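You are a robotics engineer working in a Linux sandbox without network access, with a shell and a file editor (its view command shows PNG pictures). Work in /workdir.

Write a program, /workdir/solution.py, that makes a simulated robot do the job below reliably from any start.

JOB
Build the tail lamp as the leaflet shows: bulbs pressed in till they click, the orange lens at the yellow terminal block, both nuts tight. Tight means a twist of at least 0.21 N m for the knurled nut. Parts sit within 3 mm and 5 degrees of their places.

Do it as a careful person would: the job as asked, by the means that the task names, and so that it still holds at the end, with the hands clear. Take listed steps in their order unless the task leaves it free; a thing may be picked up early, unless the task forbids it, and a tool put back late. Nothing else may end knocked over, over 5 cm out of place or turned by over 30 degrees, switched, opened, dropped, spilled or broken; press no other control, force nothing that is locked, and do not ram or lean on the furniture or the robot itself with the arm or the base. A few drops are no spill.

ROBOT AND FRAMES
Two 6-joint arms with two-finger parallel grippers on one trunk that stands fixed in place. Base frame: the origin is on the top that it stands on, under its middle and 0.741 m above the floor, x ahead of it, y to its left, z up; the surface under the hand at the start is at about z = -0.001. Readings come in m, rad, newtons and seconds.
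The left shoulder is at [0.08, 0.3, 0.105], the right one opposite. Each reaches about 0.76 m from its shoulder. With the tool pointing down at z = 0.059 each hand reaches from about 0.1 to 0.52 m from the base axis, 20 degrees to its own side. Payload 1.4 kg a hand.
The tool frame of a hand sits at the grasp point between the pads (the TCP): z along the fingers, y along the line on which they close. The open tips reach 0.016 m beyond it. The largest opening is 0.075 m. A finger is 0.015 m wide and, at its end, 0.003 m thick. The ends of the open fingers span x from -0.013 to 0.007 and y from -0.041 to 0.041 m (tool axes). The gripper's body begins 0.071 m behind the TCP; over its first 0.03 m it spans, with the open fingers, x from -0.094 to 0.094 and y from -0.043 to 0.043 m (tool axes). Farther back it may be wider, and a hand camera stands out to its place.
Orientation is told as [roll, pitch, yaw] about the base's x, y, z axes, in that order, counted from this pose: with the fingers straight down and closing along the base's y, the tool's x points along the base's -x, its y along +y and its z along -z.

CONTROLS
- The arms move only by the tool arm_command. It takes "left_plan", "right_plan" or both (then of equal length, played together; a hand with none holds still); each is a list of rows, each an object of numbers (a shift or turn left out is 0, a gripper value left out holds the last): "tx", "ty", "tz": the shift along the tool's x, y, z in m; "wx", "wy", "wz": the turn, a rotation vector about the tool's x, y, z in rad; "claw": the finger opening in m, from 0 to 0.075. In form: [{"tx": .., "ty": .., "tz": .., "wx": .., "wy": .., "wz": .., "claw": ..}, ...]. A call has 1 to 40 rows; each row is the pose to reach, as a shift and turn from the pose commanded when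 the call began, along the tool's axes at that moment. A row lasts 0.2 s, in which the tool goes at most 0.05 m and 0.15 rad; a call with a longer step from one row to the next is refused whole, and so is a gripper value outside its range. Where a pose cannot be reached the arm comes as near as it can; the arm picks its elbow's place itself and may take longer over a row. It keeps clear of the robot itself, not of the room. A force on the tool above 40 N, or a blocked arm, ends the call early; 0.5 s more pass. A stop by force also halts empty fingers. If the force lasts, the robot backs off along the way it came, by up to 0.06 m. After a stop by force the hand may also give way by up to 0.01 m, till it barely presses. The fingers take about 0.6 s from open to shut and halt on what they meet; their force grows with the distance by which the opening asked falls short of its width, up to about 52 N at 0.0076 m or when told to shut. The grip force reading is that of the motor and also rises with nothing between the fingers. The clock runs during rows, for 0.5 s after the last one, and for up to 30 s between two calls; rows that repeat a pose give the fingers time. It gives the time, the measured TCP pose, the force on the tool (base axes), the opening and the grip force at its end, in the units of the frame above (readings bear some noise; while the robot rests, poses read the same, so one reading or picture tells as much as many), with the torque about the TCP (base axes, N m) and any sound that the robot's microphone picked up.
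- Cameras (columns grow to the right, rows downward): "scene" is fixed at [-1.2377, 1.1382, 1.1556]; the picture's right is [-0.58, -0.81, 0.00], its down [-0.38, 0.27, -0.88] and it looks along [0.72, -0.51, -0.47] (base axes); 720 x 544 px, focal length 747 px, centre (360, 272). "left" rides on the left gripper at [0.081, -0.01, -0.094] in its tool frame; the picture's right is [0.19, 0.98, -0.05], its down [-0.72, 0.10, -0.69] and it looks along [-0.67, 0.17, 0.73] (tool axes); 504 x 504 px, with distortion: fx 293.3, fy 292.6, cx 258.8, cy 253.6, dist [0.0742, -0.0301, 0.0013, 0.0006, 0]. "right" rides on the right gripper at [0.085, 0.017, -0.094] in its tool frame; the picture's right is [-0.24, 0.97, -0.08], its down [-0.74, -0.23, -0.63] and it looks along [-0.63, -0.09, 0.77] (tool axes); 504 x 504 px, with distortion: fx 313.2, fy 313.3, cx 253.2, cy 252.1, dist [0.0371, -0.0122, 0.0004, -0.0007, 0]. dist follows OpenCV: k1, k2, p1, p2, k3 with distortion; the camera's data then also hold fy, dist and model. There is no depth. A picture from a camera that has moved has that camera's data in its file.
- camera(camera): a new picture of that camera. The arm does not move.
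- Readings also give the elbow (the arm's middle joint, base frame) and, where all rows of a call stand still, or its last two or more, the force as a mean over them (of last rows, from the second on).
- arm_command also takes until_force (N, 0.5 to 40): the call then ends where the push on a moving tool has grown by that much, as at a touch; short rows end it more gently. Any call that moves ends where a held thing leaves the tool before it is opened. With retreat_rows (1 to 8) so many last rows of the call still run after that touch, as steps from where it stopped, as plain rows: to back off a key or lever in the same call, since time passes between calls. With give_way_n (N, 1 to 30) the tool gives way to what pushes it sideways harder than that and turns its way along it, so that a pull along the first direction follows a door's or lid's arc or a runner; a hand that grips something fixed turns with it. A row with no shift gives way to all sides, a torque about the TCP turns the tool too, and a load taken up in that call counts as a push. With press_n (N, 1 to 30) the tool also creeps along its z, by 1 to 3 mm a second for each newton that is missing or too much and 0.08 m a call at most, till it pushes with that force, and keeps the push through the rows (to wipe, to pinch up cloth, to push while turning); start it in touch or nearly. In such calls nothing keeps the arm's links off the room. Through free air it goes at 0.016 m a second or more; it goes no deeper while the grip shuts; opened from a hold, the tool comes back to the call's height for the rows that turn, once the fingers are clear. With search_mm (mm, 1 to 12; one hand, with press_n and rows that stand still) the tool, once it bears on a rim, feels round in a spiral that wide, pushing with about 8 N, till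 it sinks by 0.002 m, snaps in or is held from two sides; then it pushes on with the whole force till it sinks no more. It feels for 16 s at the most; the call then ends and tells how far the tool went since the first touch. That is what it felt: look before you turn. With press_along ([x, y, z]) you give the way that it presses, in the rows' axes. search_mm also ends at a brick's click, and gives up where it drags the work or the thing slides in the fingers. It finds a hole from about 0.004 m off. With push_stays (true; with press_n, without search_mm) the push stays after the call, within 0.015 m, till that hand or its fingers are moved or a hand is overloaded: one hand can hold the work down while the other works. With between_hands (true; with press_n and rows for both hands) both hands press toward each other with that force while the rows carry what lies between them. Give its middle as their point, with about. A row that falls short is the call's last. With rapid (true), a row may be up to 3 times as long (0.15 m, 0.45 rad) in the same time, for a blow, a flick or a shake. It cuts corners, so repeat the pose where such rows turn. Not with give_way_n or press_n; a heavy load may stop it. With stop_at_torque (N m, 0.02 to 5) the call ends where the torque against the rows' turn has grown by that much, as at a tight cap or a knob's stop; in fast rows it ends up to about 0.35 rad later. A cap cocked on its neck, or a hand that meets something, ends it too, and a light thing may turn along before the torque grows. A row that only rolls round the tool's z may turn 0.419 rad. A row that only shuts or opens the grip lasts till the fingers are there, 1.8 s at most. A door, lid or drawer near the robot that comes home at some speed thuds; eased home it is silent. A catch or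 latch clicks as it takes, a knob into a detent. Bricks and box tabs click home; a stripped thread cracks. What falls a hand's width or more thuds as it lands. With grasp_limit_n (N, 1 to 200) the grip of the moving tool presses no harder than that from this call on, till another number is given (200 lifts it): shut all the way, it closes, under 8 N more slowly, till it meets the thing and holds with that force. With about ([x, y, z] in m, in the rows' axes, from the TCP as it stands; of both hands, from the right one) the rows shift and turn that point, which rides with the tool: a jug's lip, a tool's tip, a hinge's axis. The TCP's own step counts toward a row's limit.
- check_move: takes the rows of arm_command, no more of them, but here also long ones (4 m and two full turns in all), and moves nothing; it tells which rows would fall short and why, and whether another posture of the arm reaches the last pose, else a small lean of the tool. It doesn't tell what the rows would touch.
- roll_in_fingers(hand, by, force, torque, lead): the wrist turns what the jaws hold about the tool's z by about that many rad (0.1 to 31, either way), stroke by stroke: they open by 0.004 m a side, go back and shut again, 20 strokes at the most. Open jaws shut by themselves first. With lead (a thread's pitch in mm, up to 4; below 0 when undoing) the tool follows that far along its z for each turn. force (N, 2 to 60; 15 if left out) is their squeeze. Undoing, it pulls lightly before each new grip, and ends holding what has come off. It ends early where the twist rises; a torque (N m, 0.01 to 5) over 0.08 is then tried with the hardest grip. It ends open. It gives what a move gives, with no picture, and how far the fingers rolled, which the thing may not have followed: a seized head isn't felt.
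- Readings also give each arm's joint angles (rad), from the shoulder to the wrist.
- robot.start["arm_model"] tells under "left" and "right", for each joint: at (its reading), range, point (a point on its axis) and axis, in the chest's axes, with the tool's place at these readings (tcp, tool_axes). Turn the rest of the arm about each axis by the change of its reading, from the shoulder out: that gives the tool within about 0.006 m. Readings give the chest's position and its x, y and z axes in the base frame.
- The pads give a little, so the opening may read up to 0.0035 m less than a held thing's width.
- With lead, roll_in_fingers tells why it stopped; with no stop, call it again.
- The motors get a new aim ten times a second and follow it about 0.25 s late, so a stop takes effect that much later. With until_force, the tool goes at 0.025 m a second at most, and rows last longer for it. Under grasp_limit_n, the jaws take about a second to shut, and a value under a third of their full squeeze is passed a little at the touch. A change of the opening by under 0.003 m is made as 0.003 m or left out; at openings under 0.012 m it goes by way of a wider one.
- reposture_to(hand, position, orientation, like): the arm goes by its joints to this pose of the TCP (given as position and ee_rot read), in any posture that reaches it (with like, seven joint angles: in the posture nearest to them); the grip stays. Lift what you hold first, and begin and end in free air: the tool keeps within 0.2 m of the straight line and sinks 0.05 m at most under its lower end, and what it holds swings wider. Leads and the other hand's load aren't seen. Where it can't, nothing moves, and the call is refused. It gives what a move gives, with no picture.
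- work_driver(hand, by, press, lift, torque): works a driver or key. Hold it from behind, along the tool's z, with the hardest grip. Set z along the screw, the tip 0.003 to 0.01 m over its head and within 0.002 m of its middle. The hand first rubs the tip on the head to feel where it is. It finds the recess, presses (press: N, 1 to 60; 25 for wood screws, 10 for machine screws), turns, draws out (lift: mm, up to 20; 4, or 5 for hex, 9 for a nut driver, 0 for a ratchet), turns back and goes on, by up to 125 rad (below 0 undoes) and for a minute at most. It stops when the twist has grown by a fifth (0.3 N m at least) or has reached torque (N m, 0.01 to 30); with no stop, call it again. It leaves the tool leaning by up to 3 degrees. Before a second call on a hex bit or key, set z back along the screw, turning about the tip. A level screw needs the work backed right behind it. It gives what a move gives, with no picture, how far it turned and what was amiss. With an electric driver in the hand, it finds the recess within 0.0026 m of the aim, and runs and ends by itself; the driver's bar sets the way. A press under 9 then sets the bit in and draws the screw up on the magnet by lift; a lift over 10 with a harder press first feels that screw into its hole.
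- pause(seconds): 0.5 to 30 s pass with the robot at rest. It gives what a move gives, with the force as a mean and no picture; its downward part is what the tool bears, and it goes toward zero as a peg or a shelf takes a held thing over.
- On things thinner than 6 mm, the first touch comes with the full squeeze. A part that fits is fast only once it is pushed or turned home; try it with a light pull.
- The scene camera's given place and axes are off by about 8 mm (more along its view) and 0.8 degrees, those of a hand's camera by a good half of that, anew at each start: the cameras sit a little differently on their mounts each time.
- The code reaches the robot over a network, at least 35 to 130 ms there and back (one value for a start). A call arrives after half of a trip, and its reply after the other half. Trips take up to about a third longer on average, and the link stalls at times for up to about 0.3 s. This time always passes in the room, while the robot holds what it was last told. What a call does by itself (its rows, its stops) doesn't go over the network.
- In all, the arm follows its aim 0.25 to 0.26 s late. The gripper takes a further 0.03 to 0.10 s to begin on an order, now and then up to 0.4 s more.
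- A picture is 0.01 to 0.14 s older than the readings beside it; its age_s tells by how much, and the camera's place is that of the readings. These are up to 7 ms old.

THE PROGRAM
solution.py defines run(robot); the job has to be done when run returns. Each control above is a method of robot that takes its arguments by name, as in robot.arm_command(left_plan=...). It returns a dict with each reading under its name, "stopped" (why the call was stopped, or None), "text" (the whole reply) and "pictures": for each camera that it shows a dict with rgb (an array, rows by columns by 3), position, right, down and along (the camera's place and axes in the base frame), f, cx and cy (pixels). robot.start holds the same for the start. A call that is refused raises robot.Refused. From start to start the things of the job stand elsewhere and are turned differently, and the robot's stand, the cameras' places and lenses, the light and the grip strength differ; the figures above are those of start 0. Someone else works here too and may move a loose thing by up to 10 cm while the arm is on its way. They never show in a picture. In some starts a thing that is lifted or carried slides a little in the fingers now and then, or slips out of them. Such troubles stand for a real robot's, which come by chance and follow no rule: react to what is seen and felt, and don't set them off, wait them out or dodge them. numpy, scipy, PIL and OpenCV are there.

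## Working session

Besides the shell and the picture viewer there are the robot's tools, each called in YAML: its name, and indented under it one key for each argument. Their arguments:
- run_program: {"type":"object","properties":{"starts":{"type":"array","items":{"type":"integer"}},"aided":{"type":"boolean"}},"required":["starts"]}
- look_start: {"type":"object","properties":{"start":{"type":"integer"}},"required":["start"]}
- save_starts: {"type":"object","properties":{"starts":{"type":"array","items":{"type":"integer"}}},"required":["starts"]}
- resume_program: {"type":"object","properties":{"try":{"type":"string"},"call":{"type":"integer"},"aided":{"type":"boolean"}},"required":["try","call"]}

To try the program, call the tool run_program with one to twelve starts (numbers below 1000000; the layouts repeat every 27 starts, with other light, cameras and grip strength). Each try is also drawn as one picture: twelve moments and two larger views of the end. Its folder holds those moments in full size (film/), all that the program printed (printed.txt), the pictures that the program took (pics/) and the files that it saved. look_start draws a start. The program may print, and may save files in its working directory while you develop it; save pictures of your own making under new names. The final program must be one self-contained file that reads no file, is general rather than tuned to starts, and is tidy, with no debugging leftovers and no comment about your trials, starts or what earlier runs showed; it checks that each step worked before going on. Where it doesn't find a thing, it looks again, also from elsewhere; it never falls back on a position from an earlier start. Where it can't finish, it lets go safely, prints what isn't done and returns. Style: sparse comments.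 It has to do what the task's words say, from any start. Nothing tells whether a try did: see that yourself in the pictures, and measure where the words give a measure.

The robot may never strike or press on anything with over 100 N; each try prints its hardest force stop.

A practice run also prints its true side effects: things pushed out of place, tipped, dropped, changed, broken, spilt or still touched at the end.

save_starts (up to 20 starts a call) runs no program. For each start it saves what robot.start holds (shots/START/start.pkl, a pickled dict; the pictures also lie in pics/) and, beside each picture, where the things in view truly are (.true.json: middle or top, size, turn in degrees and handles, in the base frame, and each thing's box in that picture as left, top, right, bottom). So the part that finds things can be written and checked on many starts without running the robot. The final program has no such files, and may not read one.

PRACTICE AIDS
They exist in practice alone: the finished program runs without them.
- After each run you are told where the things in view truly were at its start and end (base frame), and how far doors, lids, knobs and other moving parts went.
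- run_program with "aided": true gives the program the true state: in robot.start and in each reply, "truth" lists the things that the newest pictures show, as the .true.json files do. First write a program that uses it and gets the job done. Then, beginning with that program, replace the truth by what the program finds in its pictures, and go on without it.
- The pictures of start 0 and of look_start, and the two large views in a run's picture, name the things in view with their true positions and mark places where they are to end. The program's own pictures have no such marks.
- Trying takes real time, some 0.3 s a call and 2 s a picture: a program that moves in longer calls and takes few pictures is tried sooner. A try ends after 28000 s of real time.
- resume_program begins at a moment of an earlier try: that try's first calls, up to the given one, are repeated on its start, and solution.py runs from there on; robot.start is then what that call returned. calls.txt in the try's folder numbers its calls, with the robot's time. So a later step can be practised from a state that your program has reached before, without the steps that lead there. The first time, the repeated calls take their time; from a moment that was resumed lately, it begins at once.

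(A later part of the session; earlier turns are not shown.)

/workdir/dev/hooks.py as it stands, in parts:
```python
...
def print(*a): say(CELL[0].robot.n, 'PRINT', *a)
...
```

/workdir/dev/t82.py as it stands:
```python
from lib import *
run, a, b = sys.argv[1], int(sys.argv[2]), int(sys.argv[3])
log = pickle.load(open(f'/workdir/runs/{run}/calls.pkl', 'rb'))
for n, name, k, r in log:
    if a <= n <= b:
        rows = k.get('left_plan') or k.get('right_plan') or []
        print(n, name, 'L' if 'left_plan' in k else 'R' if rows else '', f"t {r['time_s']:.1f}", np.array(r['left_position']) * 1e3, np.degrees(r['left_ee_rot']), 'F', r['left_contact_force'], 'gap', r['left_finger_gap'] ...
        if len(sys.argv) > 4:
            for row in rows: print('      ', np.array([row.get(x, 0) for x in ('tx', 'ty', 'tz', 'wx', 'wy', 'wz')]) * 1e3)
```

```bash
cd /workdir; sed -n 25,75p runs/066_start254/log.txt | cut -c1-260; cd dev; python3 t82.py 066_start254 200 218 | cut -c1-220; echo; python3 t82.py 066_start254 260 279 | cut -c1-220; echo;  python3 t82.py 066_start254 279 343 | cut -c1-220
```

```text
157 GRASP left bulb [272.1  381.11  20.45] [-0.92  0.34  0.2 ] cost 5.6 tilt 37.0 gap 36
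  track grasp bulb 0.68 credit 0.68 [ -2.49   3.5    0.83 -12.54  10.8   23.15]
163   settle left 0.9 -> 0.9 in 0 [-0.    1.2   1.76]
168   settle left 1.4 -> 0.9 in 4 [ 0.53 -1.    0.03]
181 GRASP left bulb [285.19 414.29  39.82] [-0.02  0.01  1.  ] cost 1.1 tilt -5.0 gap 40
  track grasp bulb 0.86 credit 0.86 [-2.66  0.4  -0.22 20.26 -6.1   0.76]
187   settle left 0.6 -> 0.6 in 0 [-0.86  0.34  0.08]
189   settle left 1.0 -> 0.6 in 1 [-0.27  0.6   0.14]
CHECKPOINT 200 200
204 observe bulb [-56.11  -0.36  47.86] ax [-1.07  0.87] yaw 72.38 sup [ 0.77 35.    0.78 33.    0.6  60.    0.54 57.  ] trim [ 0.13 -0.02 -0.36  1.2   0.46  0.83] grip [ 2.38  0.48 41.87] [-0.6   5.02  7.19] H [252.66 146.88]
212 arm_command {'heard': 'snap'}
  track verify bulb 0.68 credit 0.68 [-0.1   0.02 -0.02  0.28  0.78  0.  ]
218 VERIFY bulb 0.68 [-56.09  -0.28  13.98] ax [0.02 0.05] yaw 72.66
218 STEP bulb 0.0 cpu 39
CHECKPOINT 218 218
220 GRASP left bulb [298.61 319.77  20.19] [-0.83  0.49  0.25] cost 8.7 tilt 33.0 gap 29
  track grasp bulb 0.76 credit 0.71 [  0.1    2.7    0.08  19.21 -16.24 -13.33]
227   settle left 0.5 -> 0.5 in 0 [ 0.14 -0.54  1.59]
229   settle left 1.6 -> 0.9 in 1 [0.65 0.4  0.82]
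241 GRASP left bulb [344.01 240.84  37.23] [0. 0. 1.] cost 1.1 tilt -5.0 gap 40
  track grasp bulb 0.80 credit 0.80 [ -1.55   3.08  -0.78  14.23 -27.11  -7.71]
246   settle left 0.7 -> 0.7 in 0 [ 0.15 -1.05 -0.68]
247   settle left 0.8 -> 0.8 in 0 [-0.2  -0.03 -0.93]
CHECKPOINT 259 259
263 observe bulb [-0.28 -1.35 49.61] ax [0.52 0.36] yaw 51.73 sup [  0.67  36.     0.85  30.     0.57  69.     0.5  105.  ] trim [-0.07 -0.05 -0.16 -0.6   1.77 -0.32] grip [ 1.89  0.18 38.27] [-0.6   5.5   2.95] H [252.74 146.84]
273 arm_command {'heard': 'snap'}
  track verify bulb 0.77 credit 0.77 [  0.03  -0.01   0.   -29.59  16.65   0.93]
279 VERIFY bulb 0.77 [ 0.78 -0.4  14.01] ax [-1.71  0.93] yaw 51.76
279 STEP bulb 56.0 cpu 43
CHECKPOINT 279 279
282 GRASP left bulb [415.42 336.56  20.71] [ 0.25 -0.94  0.23] cost 7.9 tilt -55.0 gap 29
  track grasp bulb 0.63 credit 0.53 [ -2.64  -1.54   0.05  11.69   0.66 -23.02]
289   settle left 0.4 -> 0.4 in 0 [-0.42 -0.32  0.54]
290   settle left 0.5 -> 0.5 in 0 [ 0.33 -0.34 -0.39]
310 SEARCH bulb [array([284.88, 411.66,  19.88])] [0.67 0.67 0.39] cpu 52
310 GRASP left bulb [284.88 411.66  19.88] [-0.71  0.64  0.28] cost 4.8 tilt -37.0 gap 34
  track grasp bulb 0.84 credit 0.84 [  0.07   0.25   0.05  -6.49   3.76 -55.99]
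315   settle left 0.6 -> 0.6 in 0 [0.56 0.71 0.09]
318   settle left 1.4 -> 0.5 in 2 [-0.09  0.58  0.12]
328 GRASP left bulb [431.89 346.58  37.47] [0. 0. 1.] cost 1.3 tilt -10.0 gap 40
  track grasp bulb 0.75 credit 0.75 [-4.91  1.39 -0.97 -8.68  8.22  6.66]
333   settle left 0.6 -> 0.6 in 0 [0.64 0.48 1.18]
334   settle left 0.7 -> 0.7 in 0 [ 0.48 -0.12 -0.75]
CHECKPOINT 345 345
349 observe bulb [57.36 -2.86 49.74] ax [0.79 1.11] yaw 61.69 sup [  0.76  38.     0.86  25.     0.36  45.     0.48 101.  ] trim [ 0.81 -0.11 -0.22 -1.1   1.46  1.09] grip [ 3.19  0.07 38.48] [ -1.15   8.21 -10.12] H [252.74 146.89]
357 observe bulb [56.12 -1.14 37.34] ax [0.1  0.53] yaw 60.90 sup [  0.79  38.     0.76  21.     0.39  48.     0.45 101.  ] trim [ 0.43 -0.53 -0.24 -1.19  1.85 -1.35] grip [ 3.39 -0.06 38.52] [ -0.87   8.6  -10.01] H [252.83 146.94]
  track verify bulb 0.76 credit 0.76 [ -0.     0.02   0.23 -47.67  32.52  -2.77]
377 VERIFY bulb 0.76 [57.18 -0.84 14.27] ax [-2.76  1.82] yaw 60.42
377 STEP gasket 0 cpu 56
CHECKPOINT 377 377
379 GRASP right gasket [ 319.64 -285.51   21.29] [-0.01  0.    1.  ] cost 3.8 tilt -20.0 gap 75
200 arm_command R t 302.7 [253.5 207.1  99.6] [ -3.5   -2.81 -12.72] F [1.7, -0.1, 1.2] gap 0.0221 None
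201 pause  t 303.8 [253.5 207.1  99.6] [ -3.5   -2.81 -12.72] F [3.0, 0.5, 1.2] gap 0.0221 None
202 pause  t 304.9 [253.5 207.1  99.6] [ -3.5   -2.81 -12.72] F [2.8, -0.2, 1.5] gap 0.0218 None
205 arm_command L t 307.3 [252.6 207.7  78.5] [ -2.18  -2.81 -12.78] F [-0.2, 2.1, 0.1] gap 0.0218 None
206 arm_command L t 309.1 [253.6 206.6  64.3] [ -2.06  -3.32 -12.61] F [0.3, -0.1, 1.5] gap 0.0218 None
208 arm_command L t 309.9 [253.9 207.3  63.3] [ -2.01  -3.32 -12.49] F [1.3, -0.9, 7.3] gap 0.0218 None
210 arm_command L t 310.8 [253.9 207.3  63. ] [ -1.89  -3.27 -12.49] F [0.5, 0.0, 10.3] gap 0.0218 None
212 arm_command L t 311.6 [253.6 207.9  61.9] [ -1.89  -3.15 -12.49] F [0.0, 0.2, 14.8] gap 0.0221 snap
213 arm_command L t 312.8 [253.6 207.7  62.4] [ -2.01  -3.21 -12.38] F [1.3, -0.6, 2.7] gap 0.0221 None
214 arm_command L t 314.0 [253.6 207.5  62.3] [ -2.01  -3.27 -12.38] F [1.9, -1.0, 1.1] gap 0.034 None
215 arm_command L t 315.7 [253.9 207.7  91.4] [ -2.12  -3.09 -12.32] F [0.0, -0.2, -2.3] gap 0.034 None
216 pause  t 316.8 [254.  207.7  91.4] [ -2.12  -3.09 -12.32] F [-0.6, -1.4, -1.0] gap 0.034 None

260 pause  t 375.1 [251.6 148.5  97.8] [ -2.18  -3.72 -37.7 ] F [2.3, -1.4, 0.4] gap 0.0224 None
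261 pause  t 376.1 [251.6 148.5  97.8] [ -2.18  -3.72 -37.7 ] F [1.9, -1.7, 1.0] gap 0.0224 None
264 arm_command L t 378.8 [252.9 149.4  75.3] [ -2.29  -3.9  -37.3 ] F [0.0, -0.4, 0.7] gap 0.0224 None
265 arm_command L t 380.6 [252.4 148.7  61.1] [ -2.23  -4.18 -37.41] F [0.8, 0.0, 1.2] gap 0.0224 None
267 arm_command L t 381.6 [253.  149.2  59.9] [ -2.01  -4.18 -37.53] F [1.3, -0.6, 7.8] gap 0.0224 None
269 arm_command L t 382.5 [253.2 149.4  59.7] [ -2.01  -4.18 -37.53] F [0.1, -1.2, 10.9] gap 0.0224 None
271 arm_command L t 383.3 [252.9 149.3  59.2] [ -2.01  -4.07 -37.59] F [-0.8, 0.2, 13.9] gap 0.0224 None
273 arm_command L t 384.1 [253.2 149.9  58.2] [ -1.78  -4.13 -37.59] F [0.8, 0.3, 21.0] gap 0.0224 snap
274 arm_command L t 385.5 [253.1 149.2  59.1] [ -2.06  -4.3  -37.53] F [0.4, -0.8, 2.1] gap 0.0224 None
275 arm_command L t 386.7 [253.3 149.4  59.1] [ -2.01  -4.3  -37.53] F [-0.3, -0.1, 1.0] gap 0.0333 None
276 arm_command L t 388.4 [252.8 149.5  89.4] [ -2.01  -4.3  -37.64] F [0.3, 0.0, -1.8] gap 0.0333 None
277 pause  t 389.5 [252.8 149.5  89.4] [ -2.01  -4.3  -37.64] F [-0.9, 0.6, -1.9] gap 0.0333 None

282 arm_command R t 394.1 [252.8 149.5  89.4] [ -2.01  -4.3  -37.64] F [0.8, -0.8, -3.7] gap 0.0333 None
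285 arm_command L t 397.2 [415.8 333.3  73. ] [ -1.72   0.92 -76.38] F [-2.8, -0.5, -0.9] gap 0.0292 None
286 pause  t 398.2 [415.9 333.9  73.4] [ -1.72   0.92 -76.38] F [-3.3, -0.8, -0.4] gap 0.0292 None
287 pause  t 399.3 [415.9 333.9  73.4] [ -1.72   0.92 -76.38] F [-3.9, -0.7, -0.7] gap 0.0292 None
289 arm_command L t 400.8 [415.2 332.2  51.3] [ -2.01   1.43 -77.69] F [-1.6, 0.2, 0.1] gap 0.0292 None
290 arm_command L t 402.8 [414.2 332.6  32.2] [ -2.01   1.38 -77.58] F [-0.1, 0.6, 2.8] gap 0.0292 None
291 arm_command L t 404.2 [413.6 333.4  31. ] [ -1.89   1.66 -77.52] F [-1.4, 0.3, -0.4] gap 0.0218 None
292 arm_command L t 406.0 [414.4 333.9  49.3] [ -1.89   1.72 -77.29] F [1.1, -0.1, -1.2] gap 0.0218 None
293 arm_command L t 407.5 [415.  332.6  69.9] [ -1.89   1.72 -77.52] F [-0.1, -0.8, -1.4] gap 0.0218 None
296 arm_command L t 423.3 [287.6 407.8  91.7] [  1.2    5.9  132.87] F [1.6, 0.4, 0.7] gap 0.0218 None
297 arm_command L t 424.3 [287.1 407.8  71. ] [  1.32   5.9  133.73] F [0.3, -0.1, 1.7] gap 0.0218 None
298 arm_command L t 425.9 [286.1 407.6  42.7] [  1.49   5.79 133.79] F [0.6, 0.8, -0.1] gap 0.0218 None
299 arm_command L t 427.6 [286.4 407.9  33. ] [  1.2    5.84 133.73] F [0.4, -0.3, 4.8] gap 0.0218 None
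300 arm_command L t 428.6 [286.3 407.5  33.4] [  1.2    5.9  133.73] F [-1.7, -1.7, -1.0] gap 0.0218 None
301 arm_command L t 429.8 [286.3 407.7  33.3] [  1.2    5.9  133.73] F [-1.0, -1.0, -0.6] gap 0.0337 None
302 arm_command L t 431.6 [286.9 407.   62.7] [  1.09   5.9  133.61] F [-0.9, -0.9, -1.9] gap 0.0337 None
304 arm_command L t 434.5 [248.4 435.9 114.2] [ 12.89  31.28 175.61] F [1.2, 1.2, 1.8] gap 0.0337 None
305 pause  t 435.5 [248.4 435.9 114.2] [ 12.78  31.28 175.61] F [0.7, 1.1, 0.1] gap 0.0337 None
308 arm_command L t 439.6 [247.5 374.7 123.6] [-23.32   1.43 102.5 ] F [0.1, 2.0, 1.0] gap 0.0337 None
309 pause  t 440.6 [247.6 374.7 123.6] [-23.32   1.43 102.5 ] F [0.4, 1.2, 0.3] gap 0.0337 None
312 arm_command L t 445.7 [284.4 410.7  71.3] [  0.57  34.61 137.51] F [-1.4, -3.2, -0.4] gap 0.0337 None
313 pause  t 446.7 [284.4 410.6  71.1] [  0.69  34.61 137.51] F [0.3, -2.2, 0.8] gap 0.0337 None
315 arm_command L t 448.2 [284.3 410.7  51.4] [  1.09  35.01 134.7 ] F [0.1, -0.1, 1.1] gap 0.0337 None
316 arm_command L t 450.0 [285.  412.7  32.8] [  0.86  35.01 134.59] F [0.6, -0.7, 1.4] gap 0.0337 None
317 arm_command L t 450.8 [285.4 412.7  32.8] [  0.69  35.01 134.42] F [-0.6, 0.4, 0.2] gap 0.0337 None
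318 arm_command L t 451.7 [284.3 411.6  31.4] [  1.38  34.89 134.53] F [0.6, 1.4, 0.5] gap 0.0337 None
319 arm_command L t 453.1 [283.9 411.2  30.8] [  1.38  34.89 134.42] F [-0.3, -1.1, 1.4] gap 0.0218 None
320 arm_command L t 454.9 [284.1 411.2  49.9] [  1.38  34.89 134.42] F [-1.4, 0.1, -2.2] gap 0.0218 None
321 arm_command L t 456.4 [283.9 411.8  70.1] [  1.2   34.78 134.47] F [0.0, -0.8, -2.6] gap 0.0218 None
323 arm_command L t 463.7 [430.3 345.7  77.5] [  0.46 -38.67  -1.78] F [0.9, 0.7, 1.6] gap 0.0218 None
324 arm_command L t 465.2 [428.7 346.2  49.7] [  0.4  -38.79  -1.72] F [-0.4, -0.6, 1.5] gap 0.0218 None
325 arm_command L t 467.0 [428.3 345.4  41.7] [  0.52 -38.9   -1.89] F [-1.1, 0.0, 6.6] gap 0.0218 None
326 arm_command L t 468.0 [428.4 345.2  42.1] [  0.52 -38.9   -1.78] F [-1.5, -0.4, 0.5] gap 0.0218 None
327 arm_command L t 469.2 [428.4 345.2  42.2] [  0.46 -39.02  -1.78] F [-0.2, 0.5, 0.3] gap 0.0337 None
328 arm_command L t 471.0 [428.5 344.6  72.7] [  0.52 -39.08  -1.89] F [-2.7, 0.1, -3.1] gap 0.0337 None
330 arm_command L t 473.7 [431.6 344.3  85.5] [-1.09 -8.59  9.51] F [-7.6, -0.4, -2.6] gap 0.0398 None
331 pause  t 474.7 [431.7 343.9  85.6] [-0.97 -8.59  9.4 ] F [-4.5, -0.4, -1.9] gap 0.0398 None
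333 arm_command L t 476.3 [426.4 346.3  65.2] [-1.32 -8.02 10.08] F [3.5, 0.8, 0.7] gap 0.0398 None
334 arm_command L t 478.1 [426.5 345.9  46.6] [-1.32 -8.08 10.08] F [0.8, -0.4, 1.1] gap 0.0398 None
335 arm_command L t 479.7 [426.5 346.   46.2] [-1.32 -8.02 10.31] F [0.4, -0.6, 1.6] gap 0.0224 None
336 arm_command L t 481.4 [426.4 346.6  65.4] [-1.2  -7.68 10.31] F [-0.7, 0.1, -1.0] gap 0.0224 None
337 arm_command L t 483.0 [426.8 345.4  85.9] [-1.09 -7.51 10.14] F [0.3, 1.1, -1.7] gap 0.0224 None
338 pause  t 484.1 [427.3 345.1  86.7] [-1.09 -7.51 10.14] F [-0.7, -0.1, -0.9] gap 0.0224 None
343 arm_command L t 488.6 [249.1  88.3  98.8] [ -2.01  -5.73 -40.79] F [2.6, -2.7, 1.7] gap 0.0224 None
```

```bash
cd /workdir; cat dev/hooks.py | head -120; cat dev/t82.py; for d in runs/0[3-6]*_start*; do f=$d/log.txt; [ -f $f ] || continue; n=$(grep -c "heard.*snap" $f); v=$(grep -c "VERIFY bulb" $f); g=$(grep -c "STEP gasket" $f); [ $v -gt 0 ] && [ $n -ne 3 ] && echo "$d snaps $n verify $v gasket $g"; done
```

```text
class Spy:
    def __init__(self, robot, n=0):
        self.r, self.n, self.start, self.Refused, self.log, self.truth = robot, n, robot.start, robot.Refused, [], {}
    def __getattr__(self, name):
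        f = getattr(self.r, name)
        def call(**k):
            self.n += 1
            r = f(**k)
            for t in r.get('truth', []): self.truth[t['name']] = t
            if name in ('check_move', 'camera') and 'heard' in r['text']: say(self.n, name, 'heard', r.get('heard'))
            if name == 'check_move':
                if 'fall short' in r['text']: say(self.n, 'CHECK', r['text'][:260])
            elif name != 'camera':
                self.log.append((self.n, name, k, {a: b for a, b in r.items() if a not in ('pictures', 'truth')}))
                odd = {a: b for a, b in r.items() if not a.startswith(('left_', 'right_', 'chest', 'time', 'text', 'pictures', 'truth', 'head')) and 'joints allow' not in a and b}
                if odd: say(self.n, name, odd)
            return r
        return call
SHOT = [0]
def snap(cell, views, things, tag, point=None, scale=2):
    ims = [overlay(v, things, cell.things, scale, None if point is None else (point, 800)) for v in views]
    SHOT[0] += 1; cv2.imwrite(f'o{cell.robot.n:04d}_{tag.replace(" ", "_")}.jpg', np.hstack(ims))
def rel(cell, t):
    M = inv(cell.housing.T) @ t.T
    return f'{M[:3, 3] / cell.k} ax {np.degrees(M[:2, 2])} yaw {np.degrees(np.arctan2(M[1, 0], M[0, 0])):.2f}'
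def _wrap(cls, name, after):
    f = getattr(cls, name)
    def g(self, *a, **k):
        r = f(self, *a, **k); after(self, r, *a, **k); return r
    setattr(cls, name, g)
def _obs(self, views, arm):
    c, t = self.cell, arm.held
    dump((c, views, t, arm), c.robot, f'd{c.robot.n:04d}_obs.pkl')
    say(c.robot.n, 'observe', t.name, rel(c, t), 'sup', np.array([support(x, [v], c.things) for x in (t, c.housing) for v in views]).ravel(), 'trim', twist_of(arm.trim, arm.tool[:3, 3]) * 1e3, 'grip', arm.grip[:3, 3] * 1e3, np.degrees(turn_of(arm.grip[:3, :3] @ FINGERS_DOWN)), 'H', c.housing.T[:2, 3] * 1e3)
    snap(c, views, c.lamp + [t], 'obs_' + t.name, *((None, 2) if t.kind in PLATES else (t.T[:3, 3], 3)))
_wrap(Hands, 'observe', _obs)
_settle = Arm.settle
def settle(self, T, points, tol, *a, **k):
    n, e = self.robot.n, self.error(T, points, tol); r = _settle(self, T, points, tol, *a, **k)
    say(self.robot.n, '  settle', self.side, f'{e:.1f} -> {self.error(T, points, tol):.1f} in', self.robot.n - n, ((put(T, points) - put(self.tool, points)) * 1e3).ravel()); return r
Arm.settle = settle
_track = track
def track(thing, views, scene, doubt, **k):
    T = thing.T; r = _track(thing, views, scene, doubt, **k)
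    caller = sys._getframe(1).f_code.co_name.replace("approach", "grasp")
    if caller != 'examine':
        if caller != 'check_hold' or r < 0.65: say('  track', caller, thing.name, f'{r:.2f} credit {credit(thing, views, scene) if thing.name in MARKS else 0:.2f}', twist_of(thing.T @ inv(T), thing.pivot) * 1e3)
        if caller != 'check_hold' or r < 0.65: snap(CELL[0], views, [thing], caller + '_' + thing.name)
        if caller == 'verify': say(CELL[0].robot.n, 'VERIFY', thing.name, f'{r:.2f}', rel(CELL[0], thing))
        if caller != 'check_hold' or r < 0.6: dump((CELL[0], views, thing, T), CELL[0].robot, f'd{CELL[0].robot.n:04d}_{caller}.pkl')
    return r
CELL = [None]
def save(cell, tag, *more):
    dump((cell, cell.robot.n, cell.robot.start, more), cell.robot, f'ck_{tag}.pkl'); say('CHECKPOINT', tag, cell.robot.n)
def restore(robot, run, tag):
    spy = Spy(robot)
    cell, spy.n, spy.start, more = load(f'/workdir/runs/{run}_start{os.getcwd().split("start")[-1].split("_")[0]}/ck_{tag}.pkl', spy)
    CELL[0] = cell; cell.__dict__.setdefault('failed_grips', [])
    cell.left.other, cell.right.other = cell.right, cell.left
    for a in cell.arms: a.ahead = []; a.__dict__.setdefault('placed', False); a.at_rest = False
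    for t in cell.lamp:
        if t.seat is None and t.kind in ('housing', 'block'): t.seat = t.relative
    return (cell, *more)
def holes(cell, t):
    M = inv(cell.housing.T) @ t.T
    P = put(M, np.outer(STUDS, X) * cell.k) / cell.k
    P = P[np.argsort(P[:, 0])]
    return f'{(P - np.outer(STUDS, X) - 55.9 * Z).ravel()} roll {np.degrees(M[1, 2]):.1f}'
def _before(cls, name, before):
    f = getattr(cls, name)
    def g(self, *a, **k):
        before(self, *a, **k); return f(self, *a, **k)
    setattr(cls, name, g)
JOB = [None]
def left_to_do(job): return [(f.name, f.x) for f in job.undone]
def _att(self):
    say(self.cell.robot.n, 'STEP', self.name, self.x, f'cpu {time.process_time():.0f}'); save(self.cell, f'{self.cell.robot.n}', left_to_do(JOB[0]))
_before(Fitting, 'attempt', _att)
_before(Fitting, 'enter', lambda s: save(s.cell, f'{s.cell.robot.n}', left_to_do(JOB[0])))
_before(Fitting, 'screw_on', lambda s: save(s.cell, f'{s.cell.robot.n}', left_to_do(JOB[0])))
def print(*a): say(CELL[0].robot.n, 'PRINT', *a)
_before(Hands, 'grasp', lambda s, arm, t, plan: say(s.cell.robot.n, 'GRASP', arm.side, t.name, t.pivot * 1e3, t.axis, f'cost {plan[0]:.1f} tilt', np.degrees(plan[2][0, 2]).round(), 'gap', round(plan[3] * 1e3)))
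_examine = Survey.examine
SEEN = []
def examine(self, thing, views):
    r = _examine(self, thing, views); SEEN.append((r, thing)); return r
Survey.examine = examine
def _search(self, r, name, places, views, wanted=1, guesses=()):
    c = self.cell; say(c.robot.n, 'SEARCH', name, [t.pivot * 1e3 for t in r], np.array(sorted([m for m, _ in SEEN])[::-1][:wanted + 2]), f'cpu {time.process_time():.0f}'); SEEN.clear()
    if sys._getframe(2).f_code.co_name == 'hunt':
        snap(c, views, r + c.lamp, 'hunt_' + name); dump((c, views, name, places[::7], r), c.robot, f'd{c.robot.n:04d}_hunt.pkl')
_wrap(Survey, 'search', _search)
def begin(robot):
    job = JOB[0] = Job(Spy(robot)); CELL[0] = job.cell; job.prepare(); save(job.cell, 'survey', left_to_do(job))
    return job
def resume(robot, run, tag):
    cell, steps = restore(robot, run, tag)
    job = JOB[0] = Job.__new__(Job); job.cell, job.hands = cell, Hands(cell)
    job.fittings = [Fitting(cell, *s) for s in Job.STEPS]
    for f in job.fittings:
        if (f.name, f.x) not in steps: f.thing = min((t for t in cell.lamp if t.name == f.name), key=lambda t: abs(t.seat[0, 3] / cell.k - f.x), default=None)
    return job
_turn_nut = Fitting.turn_nut
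def turn_nut(self, stroke, near):
    log = self.cell.robot.log; n = len(log); r = _turn_nut(self, stroke, near)
    say(self.cell.robot.n, 'TURN', f'{self.place_of(self.thing)[1]:.1f}', len(stroke), r, ' '.join(f'{e[3][self.arm.side + "_moment"][2] * 100:.0f}' for e in log[n + 1:]))
    return r
Fitting.turn_nut = turn_nut
_lift = Hands.lift
def lift(self, arm):
    log = self.cell.robot.log; n = len(log); z = arm.reading[2, 3]; name = arm.held.name
    try: _lift(self, arm)
    finally:
        r = log[n][3]
        if name in PLATES: say(self.cell.robot.n, 'LIFT', name, f"{(r[arm.side + '_position'][2] - z) * 1e3:.1f}", r[arm.side + '_contact_force'], r[arm.side + '_moment'])
Hands.lift = lift
def _prep(self, r): save(self.cell, 'survey', left_to_do(self))
_wrap(Job, 'prepare', _prep)
def _init(self, r, robot): JOB[0] = self; CELL[0] = self.cell
_wrap(Job, '__init__', _init)
from lib import *
run, a, b = sys.argv[1], int(sys.argv[2]), int(sys.argv[3])
log = pickle.load(open(f'/workdir/runs/{run}/calls.pkl', 'rb'))
for n, name, k, r in log:
    if a <= n <= b:
        rows = k.get('left_plan') or k.get('right_plan') or []
        print(n, name, 'L' if 'left_plan' in k else 'R' if rows else '', f"t {r['time_s']:.1f}", np.array(r['left_position']) * 1e3, np.degrees(r['left_ee_rot']), 'F', r['left_contact_force'], 'gap', r['left_finger_gap'], r.get('heard'))
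        if len(sys.argv) > 4:
            for row in rows: print('      ', np.array([row.get(x, 0) for x in ('tx', 'ty', 'tz', 'wx', 'wy', 'wz')]) * 1e3)
runs/038_start170 snaps 2 verify 3 gasket 1
runs/038_start171 snaps 2 verify 2 gasket 0
runs/045_start205 snaps 2 verify 2 gasket 0
runs/052_start199 snaps 1 verify 1 gasket 3
runs/053_start229 snaps 2 verify 3 gasket 1
runs/054_start236 snaps 2 verify 2 gasket 0
runs/066_start254 snaps 2 verify 3 gasket 1
```

```bash
cd /workdir; cat src/g_hands.py
```

```text
# ---------------------------------------------------------------- handling the parts

HOVER = 0.04
ROUGH = (1.2 * MM, 1.2 * MM, 0.04)
WIDTH = {'lens': 41, 'bulb': 22, 'nut': 26, **dict.fromkeys(PLATES, 56)}
SQUEEZE = {'lens': 25, 'bulb': 35, 'nut': 30, **dict.fromkeys(PLATES, 35)}
FINGERTIPS_AT = {'lens': 13, 'nut': 6, **dict.fromkeys(PLATES, -3.5)}
WAIST = {'lens': (7.7, 49), 'nut': (7.5, 26), 'bulb': (GLASS, 22)}  # height and width; a fallen part is held there
SLANT = {'lens': 35, 'nut': 22}  # degrees from which a part that is let go settles upright


def width(thing):
    return (WAIST[thing.kind][1] if thing.fallen else WIDTH[thing.kind]) * thing.k


def feet(kind):
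    return np.outer(STUDS, X) if kind in PLATES else ring(WIDTH[kind] / 2.5, 0, 4)


def grips(thing, lean):
    """The ways to hold a part leaning by up to so many degrees, as its poses in the tool's frame, and their costs."""
    kind, k = thing.kind, thing.k
    tilt, offset, short = grid(np.radians(np.arange(-lean, lean + 1, 5)),
                               (0, 20, 40, 55, 70, 85) if kind in PLATES else (0,),
                               (0, 2.5) if kind == 'bulb' and lean > 90 else (0,)).T
    overhang = (TIP - PAD[2]) * np.cos(tilt) + np.maximum(0.007 * np.sin(tilt), -0.004 * np.sin(tilt))
    height = WAIST[kind][0] * k if kind == 'bulb' or thing.fallen else FINGERTIPS_AT[kind] * k + overhang
    held_at = np.outer(offset * k, -X) + np.outer(height, Z)
    ways = pose(PAD + np.outer(short * MM, Z), about(Y, tilt) @ FINGERS_DOWN) @ pose(-held_at)
    return ways, (tilt / (0.5 if lean < 40 else 1.5)) ** 2 + (offset / 60) ** 2 + short


def footings(thing, ways, tilt):
    """For each way to hold the part: the ground under it, in the tool's frame, if it is put down at that tilt."""
    return ways @ inv(thing.tipped(np.copysign(tilt, -ways[:, 0, 2]))) if tilt else ways


def way_off(arm, thing):
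    return thing.axis if thing is arm.other.held else Z


class Hands:
    def __init__(self, cell):
        self.cell = cell

    def postures(self, arm, thing, T, ways, lift=HOVER):
        """For each way to hold a part that is at T: the cost of its best turn about its own axis, that pose,
        and the room beside the fingers."""
        cell, gap, flat = self.cell, width(thing) + 0.006, thing.kind in PLATES
        if not flat:
            T = pose(T[:3, 3], swing(Z, T[:3, 2]) @ about(Z, np.arctan2(T[1, 2], T[0, 2])))
        poses = T @ pose(R=about(Z, np.arange(0, 6.28, np.pi if flat else np.pi / 12)))
        tools = shifted(poses @ inv(ways)[:, None], 0.006 * flat * Z).reshape(-1, 4, 4)
        q, above = arm.joints_for(tools), arm.joints_for(shifted(tools, lift * Z))
        leeway = np.minimum(arm.leeway(q), arm.leeway(above))
        clear, room = np.where(leeway > 0.04, 1.0, 0), np.zeros(len(q))
        for posture in (q, above):
            ok = clear > 0
            clear[ok] = np.clip(cell.clearance(arm, posture[ok], gap, [thing], cell.table, False), 0, clear[ok])
        beneath = cell.stack if cell.housing.local(T[:3, 3])[2] > 10 else []
        room[ok] = cell.clearance(arm, q[ok], gap, [thing, cell.board, *beneath], -1, False)
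        cost = (4 * np.exp(-room / 0.004) + 4 * np.exp(-clear / 0.003) + 4 * np.exp(-leeway / 0.15) + 0.1 * q[:, 5] ** 2
                + (between(tools[:, :3, 2], -Z) / 0.5) ** 2 + (tools[:, 2, 1] / 0.2) ** 2)
        cost[clear == 0] = np.inf
        for failed in cell.failed_grips:
            cost += 6 * np.exp(-norm(twist_of(tools @ inv(failed), failed[:3, 3]) / np.repeat([0.03, 0.4], 3), axis=1))
        cost, room = cost.reshape(len(ways), -1), room.reshape(len(ways), -1)
        best = cost.argmin(1)
        return cost.min(1), poses[best], room[np.arange(len(ways)), best]

    def plan(self, arm, thing, T, lean, goals=(), tilt=0, lift=HOVER):
        """The best grip on a part at T that also serves at a goal: cost, the part's pose, the grip, the opening."""
        ways, awkward = grips(thing, lean)
        cost, poses, room = self.postures(arm, thing, T, ways)
        ok = np.isfinite(cost)
        if len(goals) and ok.any():
            there = footings(thing, ways[ok], tilt)
            cost[ok] += np.min([self.postures(arm, thing, goal, there, lift)[0] for goal in goals], 0)
        best = (cost + awkward).argmin()
        gap = width(thing) + np.clip(room[best] + 0.003, 0.005, 0.016)
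        return cost[best] + awkward[best], poses[best], ways[best], min(gap, 0.075)

    def approach(self, arm, thing, grip, gap):
        """Takes the open hand over the part, finds it afresh, and returns the hand's pose for the grip."""
        cell = self.cell
        cell.travel(arm, arm.joints_for(shifted(thing.T @ inv(grip), HOVER * way_off(arm, thing))), gap)
        if thing is arm.other.held:
            share = track(thing, [cell.snapshot(arm)], cell.things, spread(0.005, 0.005, 0.03, 0.03))
        else:
            doubt = spread(0.0025, 0.003 if thing.kind in PLATES else 0.001, 0.02, 0.03)
            share = track(thing, [cell.photo(arm)], cell.things, doubt, draws=400, count=1)
        if share < 0.47:
            raise Lost(thing, 'is no longer where it was seen')
        return thing.T @ inv(grip)

    def grasp(self, arm, thing, plan):
        cell, flat = self.cell, thing.kind in PLATES
        _, thing.T, grip, gap = plan
        cell.failed_grips.append(thing.T @ inv(grip))  # till it has worked
        tool, up = self.approach(arm, thing, grip, gap), way_off(arm, thing)
        arm.glide(shifted(tool, 0.02 * up))
        arm.settle(shifted(tool, 0.02 * up), [PAD], (1.5 * MM, 4 * MM, 0.05), 4)
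        arm.glide(shifted(tool, 0.001 * up), 0.03)
        arm.settle(tool, [PAD], ROUGH, 5)
        reached = arm.error(tool, [PAD], (0.0045, 0.0035 + 0.003 * flat, 0.1)) < 1
        if reached:
            arm.fingers(0, SQUEEZE[thing.kind])
        if not reached or abs(arm.gap + 0.001 - width(thing)) > 0.004:
            raise Lost(thing, 'was missed by the fingers' if reached else 'could not be reached as it lies')
        cell.failed_grips.pop()
        arm.held, arm.grip, arm.clicked = thing, inv(arm.tool) @ thing.T, False
        arm.grip[1, 3] -= put(arm.grip @ inv(grip), PAD)[1]
        arm.bias = arm.bias + arm.burden(arm.q)

    def lift(self, arm):
        start, thing = arm.tool, arm.held
        arm.rise(HOVER / 2, 0.03, free=False)
        if arm.tool[2, 3] < start[2, 3] + 0.013 and abs(arm.force[2]) > 4:
            arm.glide(start, 0.02, free=False)
            self.release(arm)
            if thing.kind in PLATES and self.cell.housing.distance(thing.pivot) > 0.1:
                self.prise(arm, thing)
            raise Lost(thing, 'was stuck where it lay')
        arm.rise(start[2, 3] + HOVER - arm.tool[2, 3])
        if not self.holds(arm):
            raise Setback(f'the {thing.name} has slipped')

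    def prise(self, arm, plate):
        """Frees a plate that is jammed on its rack: grips its end and rocks on the fingertips, like a claw hammer."""
        gap = WIDTH[plate.kind] * plate.k + 0.012
        ways = pose([-0.003, 0, 0.0045], about(Y, np.radians(range(-15, 36, 10))) @ FINGERS_DOWN)
        ways = ways @ pose(np.array([-106, 0, -2.5]) * plate.k)
        ends = plate.T @ pose(R=about(Z, [0, np.pi]))
        plate.T = max(ends, key=lambda T: arm.leeway(arm.joints_for(T @ inv(ways))).min())
        for _ in range(3):
            tool = self.approach(arm, plate, ways[0], gap)
            arm.glide(shifted(tool, 0.02 * Z))
            arm.glide(shifted(tool, -0.005 * Z), 0.02, free=False)
            arm.fingers(0)
            for tool in plate.T @ inv(ways):
                arm.trace(arm.joints_for(shifted(tool, -0.014 * Z))[None], free=False)
            self.let_go(arm, gap)

    def drag(self, arm, plate, by):
        """Pulls a plate along the board with the shut fingertips in its middle hole."""
        cell, peg = self.cell, Thing('nut', pose(plate.pivot), plate.k)
        cost, T, grip, _ = self.plan(arm, peg, shifted(peg.T, 0.01 * Z), 20)
        if np.isfinite(cost):
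            tool = shifted(T @ inv(grip), plate.pivot - put(T @ inv(grip), TIP * Z))
            cell.park(arm.other)
            cell.travel(arm, arm.joints_for(shifted(tool, HOVER * Z)), 0.003)
            arm.glide(shifted(tool, 0.012 * Z))
            depth = min(0.013, plate.pivot[2] - cell.board.T[2, 3] + 0.003)
            for shift in (0 * by, by):
                arm.glide(shifted(tool, shift - depth * Z), 0.02, free=False)
            arm.rise(HOVER)

    def holds(self, arm):
        return arm.held is not None and arm.gap > WIDTH[arm.held.kind] * arm.held.k - 0.008

    def hold_doubt(self, arm):
        lean = 0.06 if arm.held.kind == 'bulb' else 0.02
        A = np.kron(np.eye(2), arm.tool[:3, :3])
        A[:3, 3:] = np.cross(arm.tool[:3, :3].T, arm.held.pivot - put(arm.tool, PAD)).T
        return A @ np.diag([0.0012, 0.0004, 0.0012, lean, 0.06, lean]) ** 2 @ A.T

    def check_hold(self, arm, view):
        """Finds how the part sits in the hand from the hand's own picture."""
        thing, scene, tool = arm.held, self.cell.things, view.T @ inv(arm.mount)
        start = shifted(thing.T, -put(inv(tool), thing.pivot)[1] * tool[:3, 1])
        for widen, enough in ((1, 0.55), (9, 0.55), (1, 0.4)) if self.holds(arm) else ():
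            thing.T = start
            if track(thing, [view], scene, widen * self.hold_doubt(arm), draws=200 * widen, count=2) > enough:
                arm.grip = inv(tool) @ thing.T
                return
        raise Setback(f'the {thing.name} has slipped')

    def observe(self, arm):
        """Finds the lamp, the hand and what it holds from both cameras."""
        cell, thing = self.cell, arm.held
        views = [cell.photo(arm), cell.photo(arm.other)]
        self.check_hold(arm, views[0])
        thing.ride(views[0])
        cell.anchor(views)
        if thing.kind == 'bulb':
            axes = unit(np.vstack([ring(0.2 * i, 1, 6 * i) for i in (1, 2, 3)])) @ thing.T[:3, :3].T
            starts = [thing.T] + orient_bulb(thing, axes, views, cell.things)
            best_fit(thing, starts, views, cell.things, 2 * self.hold_doubt(arm))
        cell.anchor(views, {thing: self.hold_doubt(arm)})
        thing.ride(None)
        arm.grip = inv(arm.tool) @ thing.T
        return views

    def let_go(self, arm, gap):
        arm.bias, arm.held = arm.bias - arm.burden(arm.q), None
        arm.relax()
        arm.fingers(gap)
        arm.rise(0.03)

    def release(self, arm):
        self.let_go(arm, max(arm.gap, WIDTH[arm.held.kind] * arm.held.k) + 0.01)

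    def hand_over(self, giver):
        """Holds an overturned part out sideways, and takes it by its top with the other hand."""
        cell, thing, taker, n = self.cell, giver.held, giver.other, 10000
        self.check_hold(giver, cell.photo(giver))
        turns = about(Z, RNG.uniform(0, 2 * np.pi, n)) @ about(Y, RNG.uniform(1, 1.6, n))
        poses = pose(RNG.uniform([0.22, -0.1, 0.2], [0.4, 0.1, 0.3], (n, 3)), turns)
        grip = grips(Thing(thing.kind, np.eye(4), thing.k), 15)[0][-1]
        across = pose(R=about(Z, RNG.choice([-np.pi / 2, np.pi / 2], n)))
        tools = {giver: poses @ across @ inv(giver.grip), taker: poses @ inv(grip)}
        ease = np.min([arm.leeway(arm.joints_for(tools[arm] @ pose(-by * Z))) for arm in tools for by in (0, HOVER)], 0)
        best = np.argsort(-ease)[:60]
        offers = giver.joints_for(tools[giver][best])
        clear = cell.clearance(giver, offers, giver.gap) > 0.02
        chosen = best[clear][cell.travel(giver, offers[clear])]
        self.grasp(taker, thing, (0, thing.T, grip @ across[chosen], width(thing) + 0.018))
        giver.held = None
        giver.fingers(giver.gap + 0.012)
        giver.glide(giver.tool @ pose(-HOVER * Z), 0.03)
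        cell.park(giver)

    def resting_places(self, arm, thing):
        """Poses in which the part could be set down upright."""
        cell = self.cell
        if thing.kind in PLATES:
            return [cell.racks[thing.kind]]
        spots = cell.board.at(grid(np.arange(-180, 181, 20), np.arange(-100, 101, 20), (0,)))
        room = np.min([t.distance(spots + 0.01 * Z) for t in cell.things if t not in (thing, cell.board)], 0)
        handy = np.minimum(room, 0.06) - 0.15 * np.abs(norm(spots - arm.base, axis=1) - 0.3)
        return [pose(spots[i]) for i in peaks(spots, handy, 0.06, 7) if room[i] > thing.reach]

    def lying_places(self, arm, thing, places):
        """Poses in which the part could be laid on its side, and what it would cost to stand it up from there."""
        sides = pose(R=about(Z, np.radians(range(0, 360, 45)))) @ thing.tipped(RESTS[thing.kind][0])
        return [(T, 0, min(self.plan(arm, thing, T, 75, places, SLANT.get(thing.kind, 0))[0], 50))
                for place in places[:4] for T in place @ sides]

    def ways_down(self, arm, places):
        options = []
        for T, tilt, onward in places:
            way = footings(arm.held, arm.grip[None], tilt)
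            cost, poses, _ = self.postures(arm, arm.held, shifted(T, 0.002 * Z), way)
            if np.isfinite(cost[0]):
                options.append((-cost[0] - onward, shifted(poses[0] @ inv(way[0]), -0.002 * Z)))
        return best_of(options, 6)

    def set_down(self, arm):
        """Stands the part up or, if it is held too far askew for that, lays it down as it will rest."""
        cell, thing = self.cell, arm.held
        places = self.resting_places(arm, thing)
        tilts = (0, SLANT[thing.kind], 180) if thing.kind in SLANT else (0,)
        tools = self.ways_down(arm, [(T, tilt, tilt / 10) for T in places for tilt in tilts])
        if not tools and thing.kind in RESTS:
            tools = self.ways_down(arm, self.lying_places(arm, thing, places))
        while tools:
            tool = tools.pop(cell.travel(arm, arm.joints_for(shifted(np.array(tools), HOVER * Z))))
            arm.glide(shifted(tool, 0.012 * Z))
            arm.glide(shifted(tool, -0.003 * Z), 0.02, free=False)
            if arm.tool[2, 3] < tool[2, 3] + 0.008 or not tools:
                return self.release(arm)
            arm.rise(HOVER)
        raise Setback(f'there is no place to lay the {thing.name} down')
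```

```bash
cd /workdir; for r in 038_start170 053_start229; do echo == $r; grep -n "snap\|VERIFY bulb\|STEP bulb\|STEP gasket\|observe bulb\|PRINT" runs/$r/log.txt | cut -c1-250 | head -24; done; ls runs/053_start229 | grep -v "^[od]0\|ck_" ; cat runs/066_start254/printed.txt | tail -30 | cut -c1-200
```

```text
== 038_start170
22:134 STEP bulb -56.0 cpu 46
29:154 observe bulb [-56.82   1.21  49.35] ax [-0.28 -1.39] yaw 74.44 sup [ 0.79 37.    0.67 20.    0.7  57.    0.7  80.  ] trim [ 0.24  0.62 -0.17 -0.59  2.6   1.55] grip [-2.4   0.54 37.74] [-2.85 -2.6   7.93] H [221.87 124.11]
30:159 arm_command {'heard': 'snap'}
32:164 VERIFY bulb 0.78 [-56.03   0.5   14.32] ax [ 0.71 -0.89] yaw 73.97
33:164 STEP bulb 0.0 cpu 49
41:189 observe bulb [-3.67  0.4  50.09] ax [ 7.72 -2.49] yaw 48.96 sup [ 0.54 37.    0.79 15.    0.53 55.    0.85 89.  ] trim [ 1.31  0.97  0.05 -0.98  1.47  3.51] grip [ 1.59  2.66 36.81] [-8.1   5.85 -5.73] H [221.88 124.31]
42:195 observe bulb [ 1.34 -3.1  38.6 ] ax [-5.77  2.47] yaw 45.95 sup [ 0.79 35.    0.77 18.    0.47 54.    0.47 88.  ] trim [ 0.92  0.79 -0.12 -2.32  2.97  1.29] grip [ 1.01  0.03 36.21] [-2.1   3.52 -3.31] H [221.79 124.28]
43:200 arm_command {'heard': 'snap'}
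45:205 VERIFY bulb 0.85 [-0.39 -0.24 13.96] ax [0.9  0.52] yaw 46.07
46:205 STEP bulb 56.0 cpu 54
53:230 observe bulb [59.87  5.71 49.82] ax [-13.69 -16.49] yaw 133.80 sup [ 0.59 25.    0.68 33.    0.32 65.    0.56 80.  ] trim [ 0.47  0.74 -0.43  1.82 -0.19  1.07] grip [-16.12  -3.92  32.91] [ 11.7  -42.88   2.54] H [221.54 124.08]
54:233 observe bulb [51.17 -4.83 49.5 ] ax [4.43 7.36] yaw 134.35 sup [ 0.64 22.    0.81 38.    0.3   6.    0.5  78.  ] trim [ 0.31  0.63 -1.26  0.9  -1.42 -2.09] grip [-16.81  -1.48  33.24] [  3.74 -40.72  -2.76] H [221.28 124.13]
56:236 observe bulb [57.55  2.65 46.57] ax [-1.11 -2.8 ] yaw 137.76 sup [ 0.57 22.    0.79 35.    0.66 17.    0.54 79.  ] trim [ 0.61  0.56 -0.98  1.02 -0.74 -0.16] grip [-17.01  -2.74  32.82] [  7.79 -41.67  -4.63] H [221.4  124.05]
58:242 observe bulb [61.78 -3.46 37.13] ax [-13.29   7.68] yaw 137.67 sup [ 0.56 24.    0.56 36.    0.83 22.    0.26 80.  ] trim [ 0.66  0.38 -0.76  0.37  0.43 -0.07] grip [-11.98  -4.93  36.8 ] [ 11.93 -26.72  -2.5 ] H [221.61 123.91]
60:245 observe bulb [49.31  1.99 28.11] ax [-1.85 -5.63] yaw 120.50 sup [ 0.78 14.    0.48 44.    0.43 21.    0.24 81.  ] trim [ 0.62  0.53 -0.67 -0.47  0.45 -1.03] grip [-19.74  -6.2   42.83] [ 13.07 -32.06  15.99] H [221.56 123.69]
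63:248 PRINT Setback: the bulb has slipped.
64:258 STEP bulb 56.0 cpu 65
72:286 observe bulb [55.44  1.86 48.14] ax [0.12 0.22] yaw 52.96 sup [ 0.75 36.    0.79 20.    0.35 44.    0.55 97.  ] trim [ 0.31  0.91  0.04  0.92  1.14 -0.29] grip [-0.33  0.71 37.01] [-2.45  0.74 10.37] H [221.66 124.05]
73:292 observe bulb [55.56  0.67 37.14] ax [-0.02  0.37] yaw 52.52 sup [ 0.72 36.    0.83 19.    0.27 45.    0.61 97.  ] trim [ 0.81  0.8   0.04 -0.16  0.74  1.71] grip [-0.29  0.69 37.15] [-2.27  1.01 10.67] H [221.85 124.22]
83:307 VERIFY bulb 0.85 [55.38 -0.94 15.28] ax [1.51 1.97] yaw 52.06
84:307 STEP gasket 0 cpu 89
238:925 PRINT The tail lamp is built.
== 053_start229
25:169 STEP bulb -56.0 cpu 35
36:211 observe bulb [-57.04  -0.92  50.28] ax [ 0.58 -0.37] yaw 68.66 sup [ 0.81 38.    0.82 25.    0.54 79.    0.48 96.  ] trim [ 0.27 -0.18  0.07 -1.06  0.1   0.65] grip [ 3.91  0.31 37.01] [-1.62  7.96 -0.56] H [260.09 153.08]
37:219 arm_command {'heard': 'snap'}
39:225 VERIFY bulb 0.88 [-55.89  -0.29  14.24] ax [0.02 0.64] yaw 69.14
40:225 STEP bulb 0.0 cpu 38
51:273 observe bulb [-0.28  0.12 48.91] ax [0.66 1.21] yaw 60.45 sup [  0.7   36.     0.82  32.     0.7   75.     0.68 101.  ] trim [ 0.01 -0.02 -0.08  0.2   0.94 -1.16] grip [ 0.67  0.79 41.19] [-1.71  4.52  3.1 ] H [260.1 153. ]
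52:283 arm_command {'heard': 'snap'}
54:289 VERIFY bulb 0.83 [ 0.04 -0.1  13.93] ax [0.   0.05] yaw 60.60
55:289 STEP bulb 56.0 cpu 42
70:355 observe bulb [54.77  0.15 49.8 ] ax [-0.07  1.42] yaw 42.82 sup [  0.75  37.     0.72  21.     0.57  45.     0.48 100.  ] trim [ 0.32 -0.28  0.18 -1.52  0.28 -0.52] grip [ 5.44  1.02 39.66] [-1.68 11.33  3.47] H [260.05 153.05]
72:375 VERIFY bulb 0.83 [56.09 -0.09 14.17] ax [0.   0.02] yaw 42.25
73:375 STEP gasket 0 cpu 50
200:898 PRINT The tail lamp is built.
calls.pkl
calls.txt
film
film.png
log.txt
pics
printed.txt
solution.py
```

```bash
cd /workdir; grep -h "VERIFY bulb" runs/0[4-6]*_start*/log.txt | python3 -c "
import sys,re,numpy as np
R=[]
for l in sys.stdin:
    v=[float(x) for x in re.findall(r'-?\d+\.\d*',l)]
    x=v[1]-56*round(v[1]/56); R.append((v[0],np.hypot(x,v[2]),v[3],np.hypot(v[4],v[5])))
R=np.array(R); print(len(R)); print(np.percentile(R,[0,5,25,50,75,90,95,99,100],axis=0).round(2))
"; grep -n "PRINT" runs/066_start253/log.txt
```

```text
167
[[ 0.5   0.   11.56  0.  ]
 [ 0.66  0.07 13.66  0.02]
 [ 0.75  0.15 13.87  0.04]
 [ 0.79  0.27 13.99  0.06]
 [ 0.83  0.62 14.14  1.3 ]
 [ 0.86  0.88 14.25  2.02]
 [ 0.88  1.07 14.33  2.56]
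 [ 0.9   1.51 14.48  3.09]
 [ 0.94  1.75 14.54  3.41]]
79:418 PRINT Setback: the bulb could not be pressed home.
150:674 PRINT Setback: the red lens is no longer in its seat.
161:712 PRINT Setback: the white lens is no longer where it was seen.
262:1076 PRINT The tail lamp is built.
```

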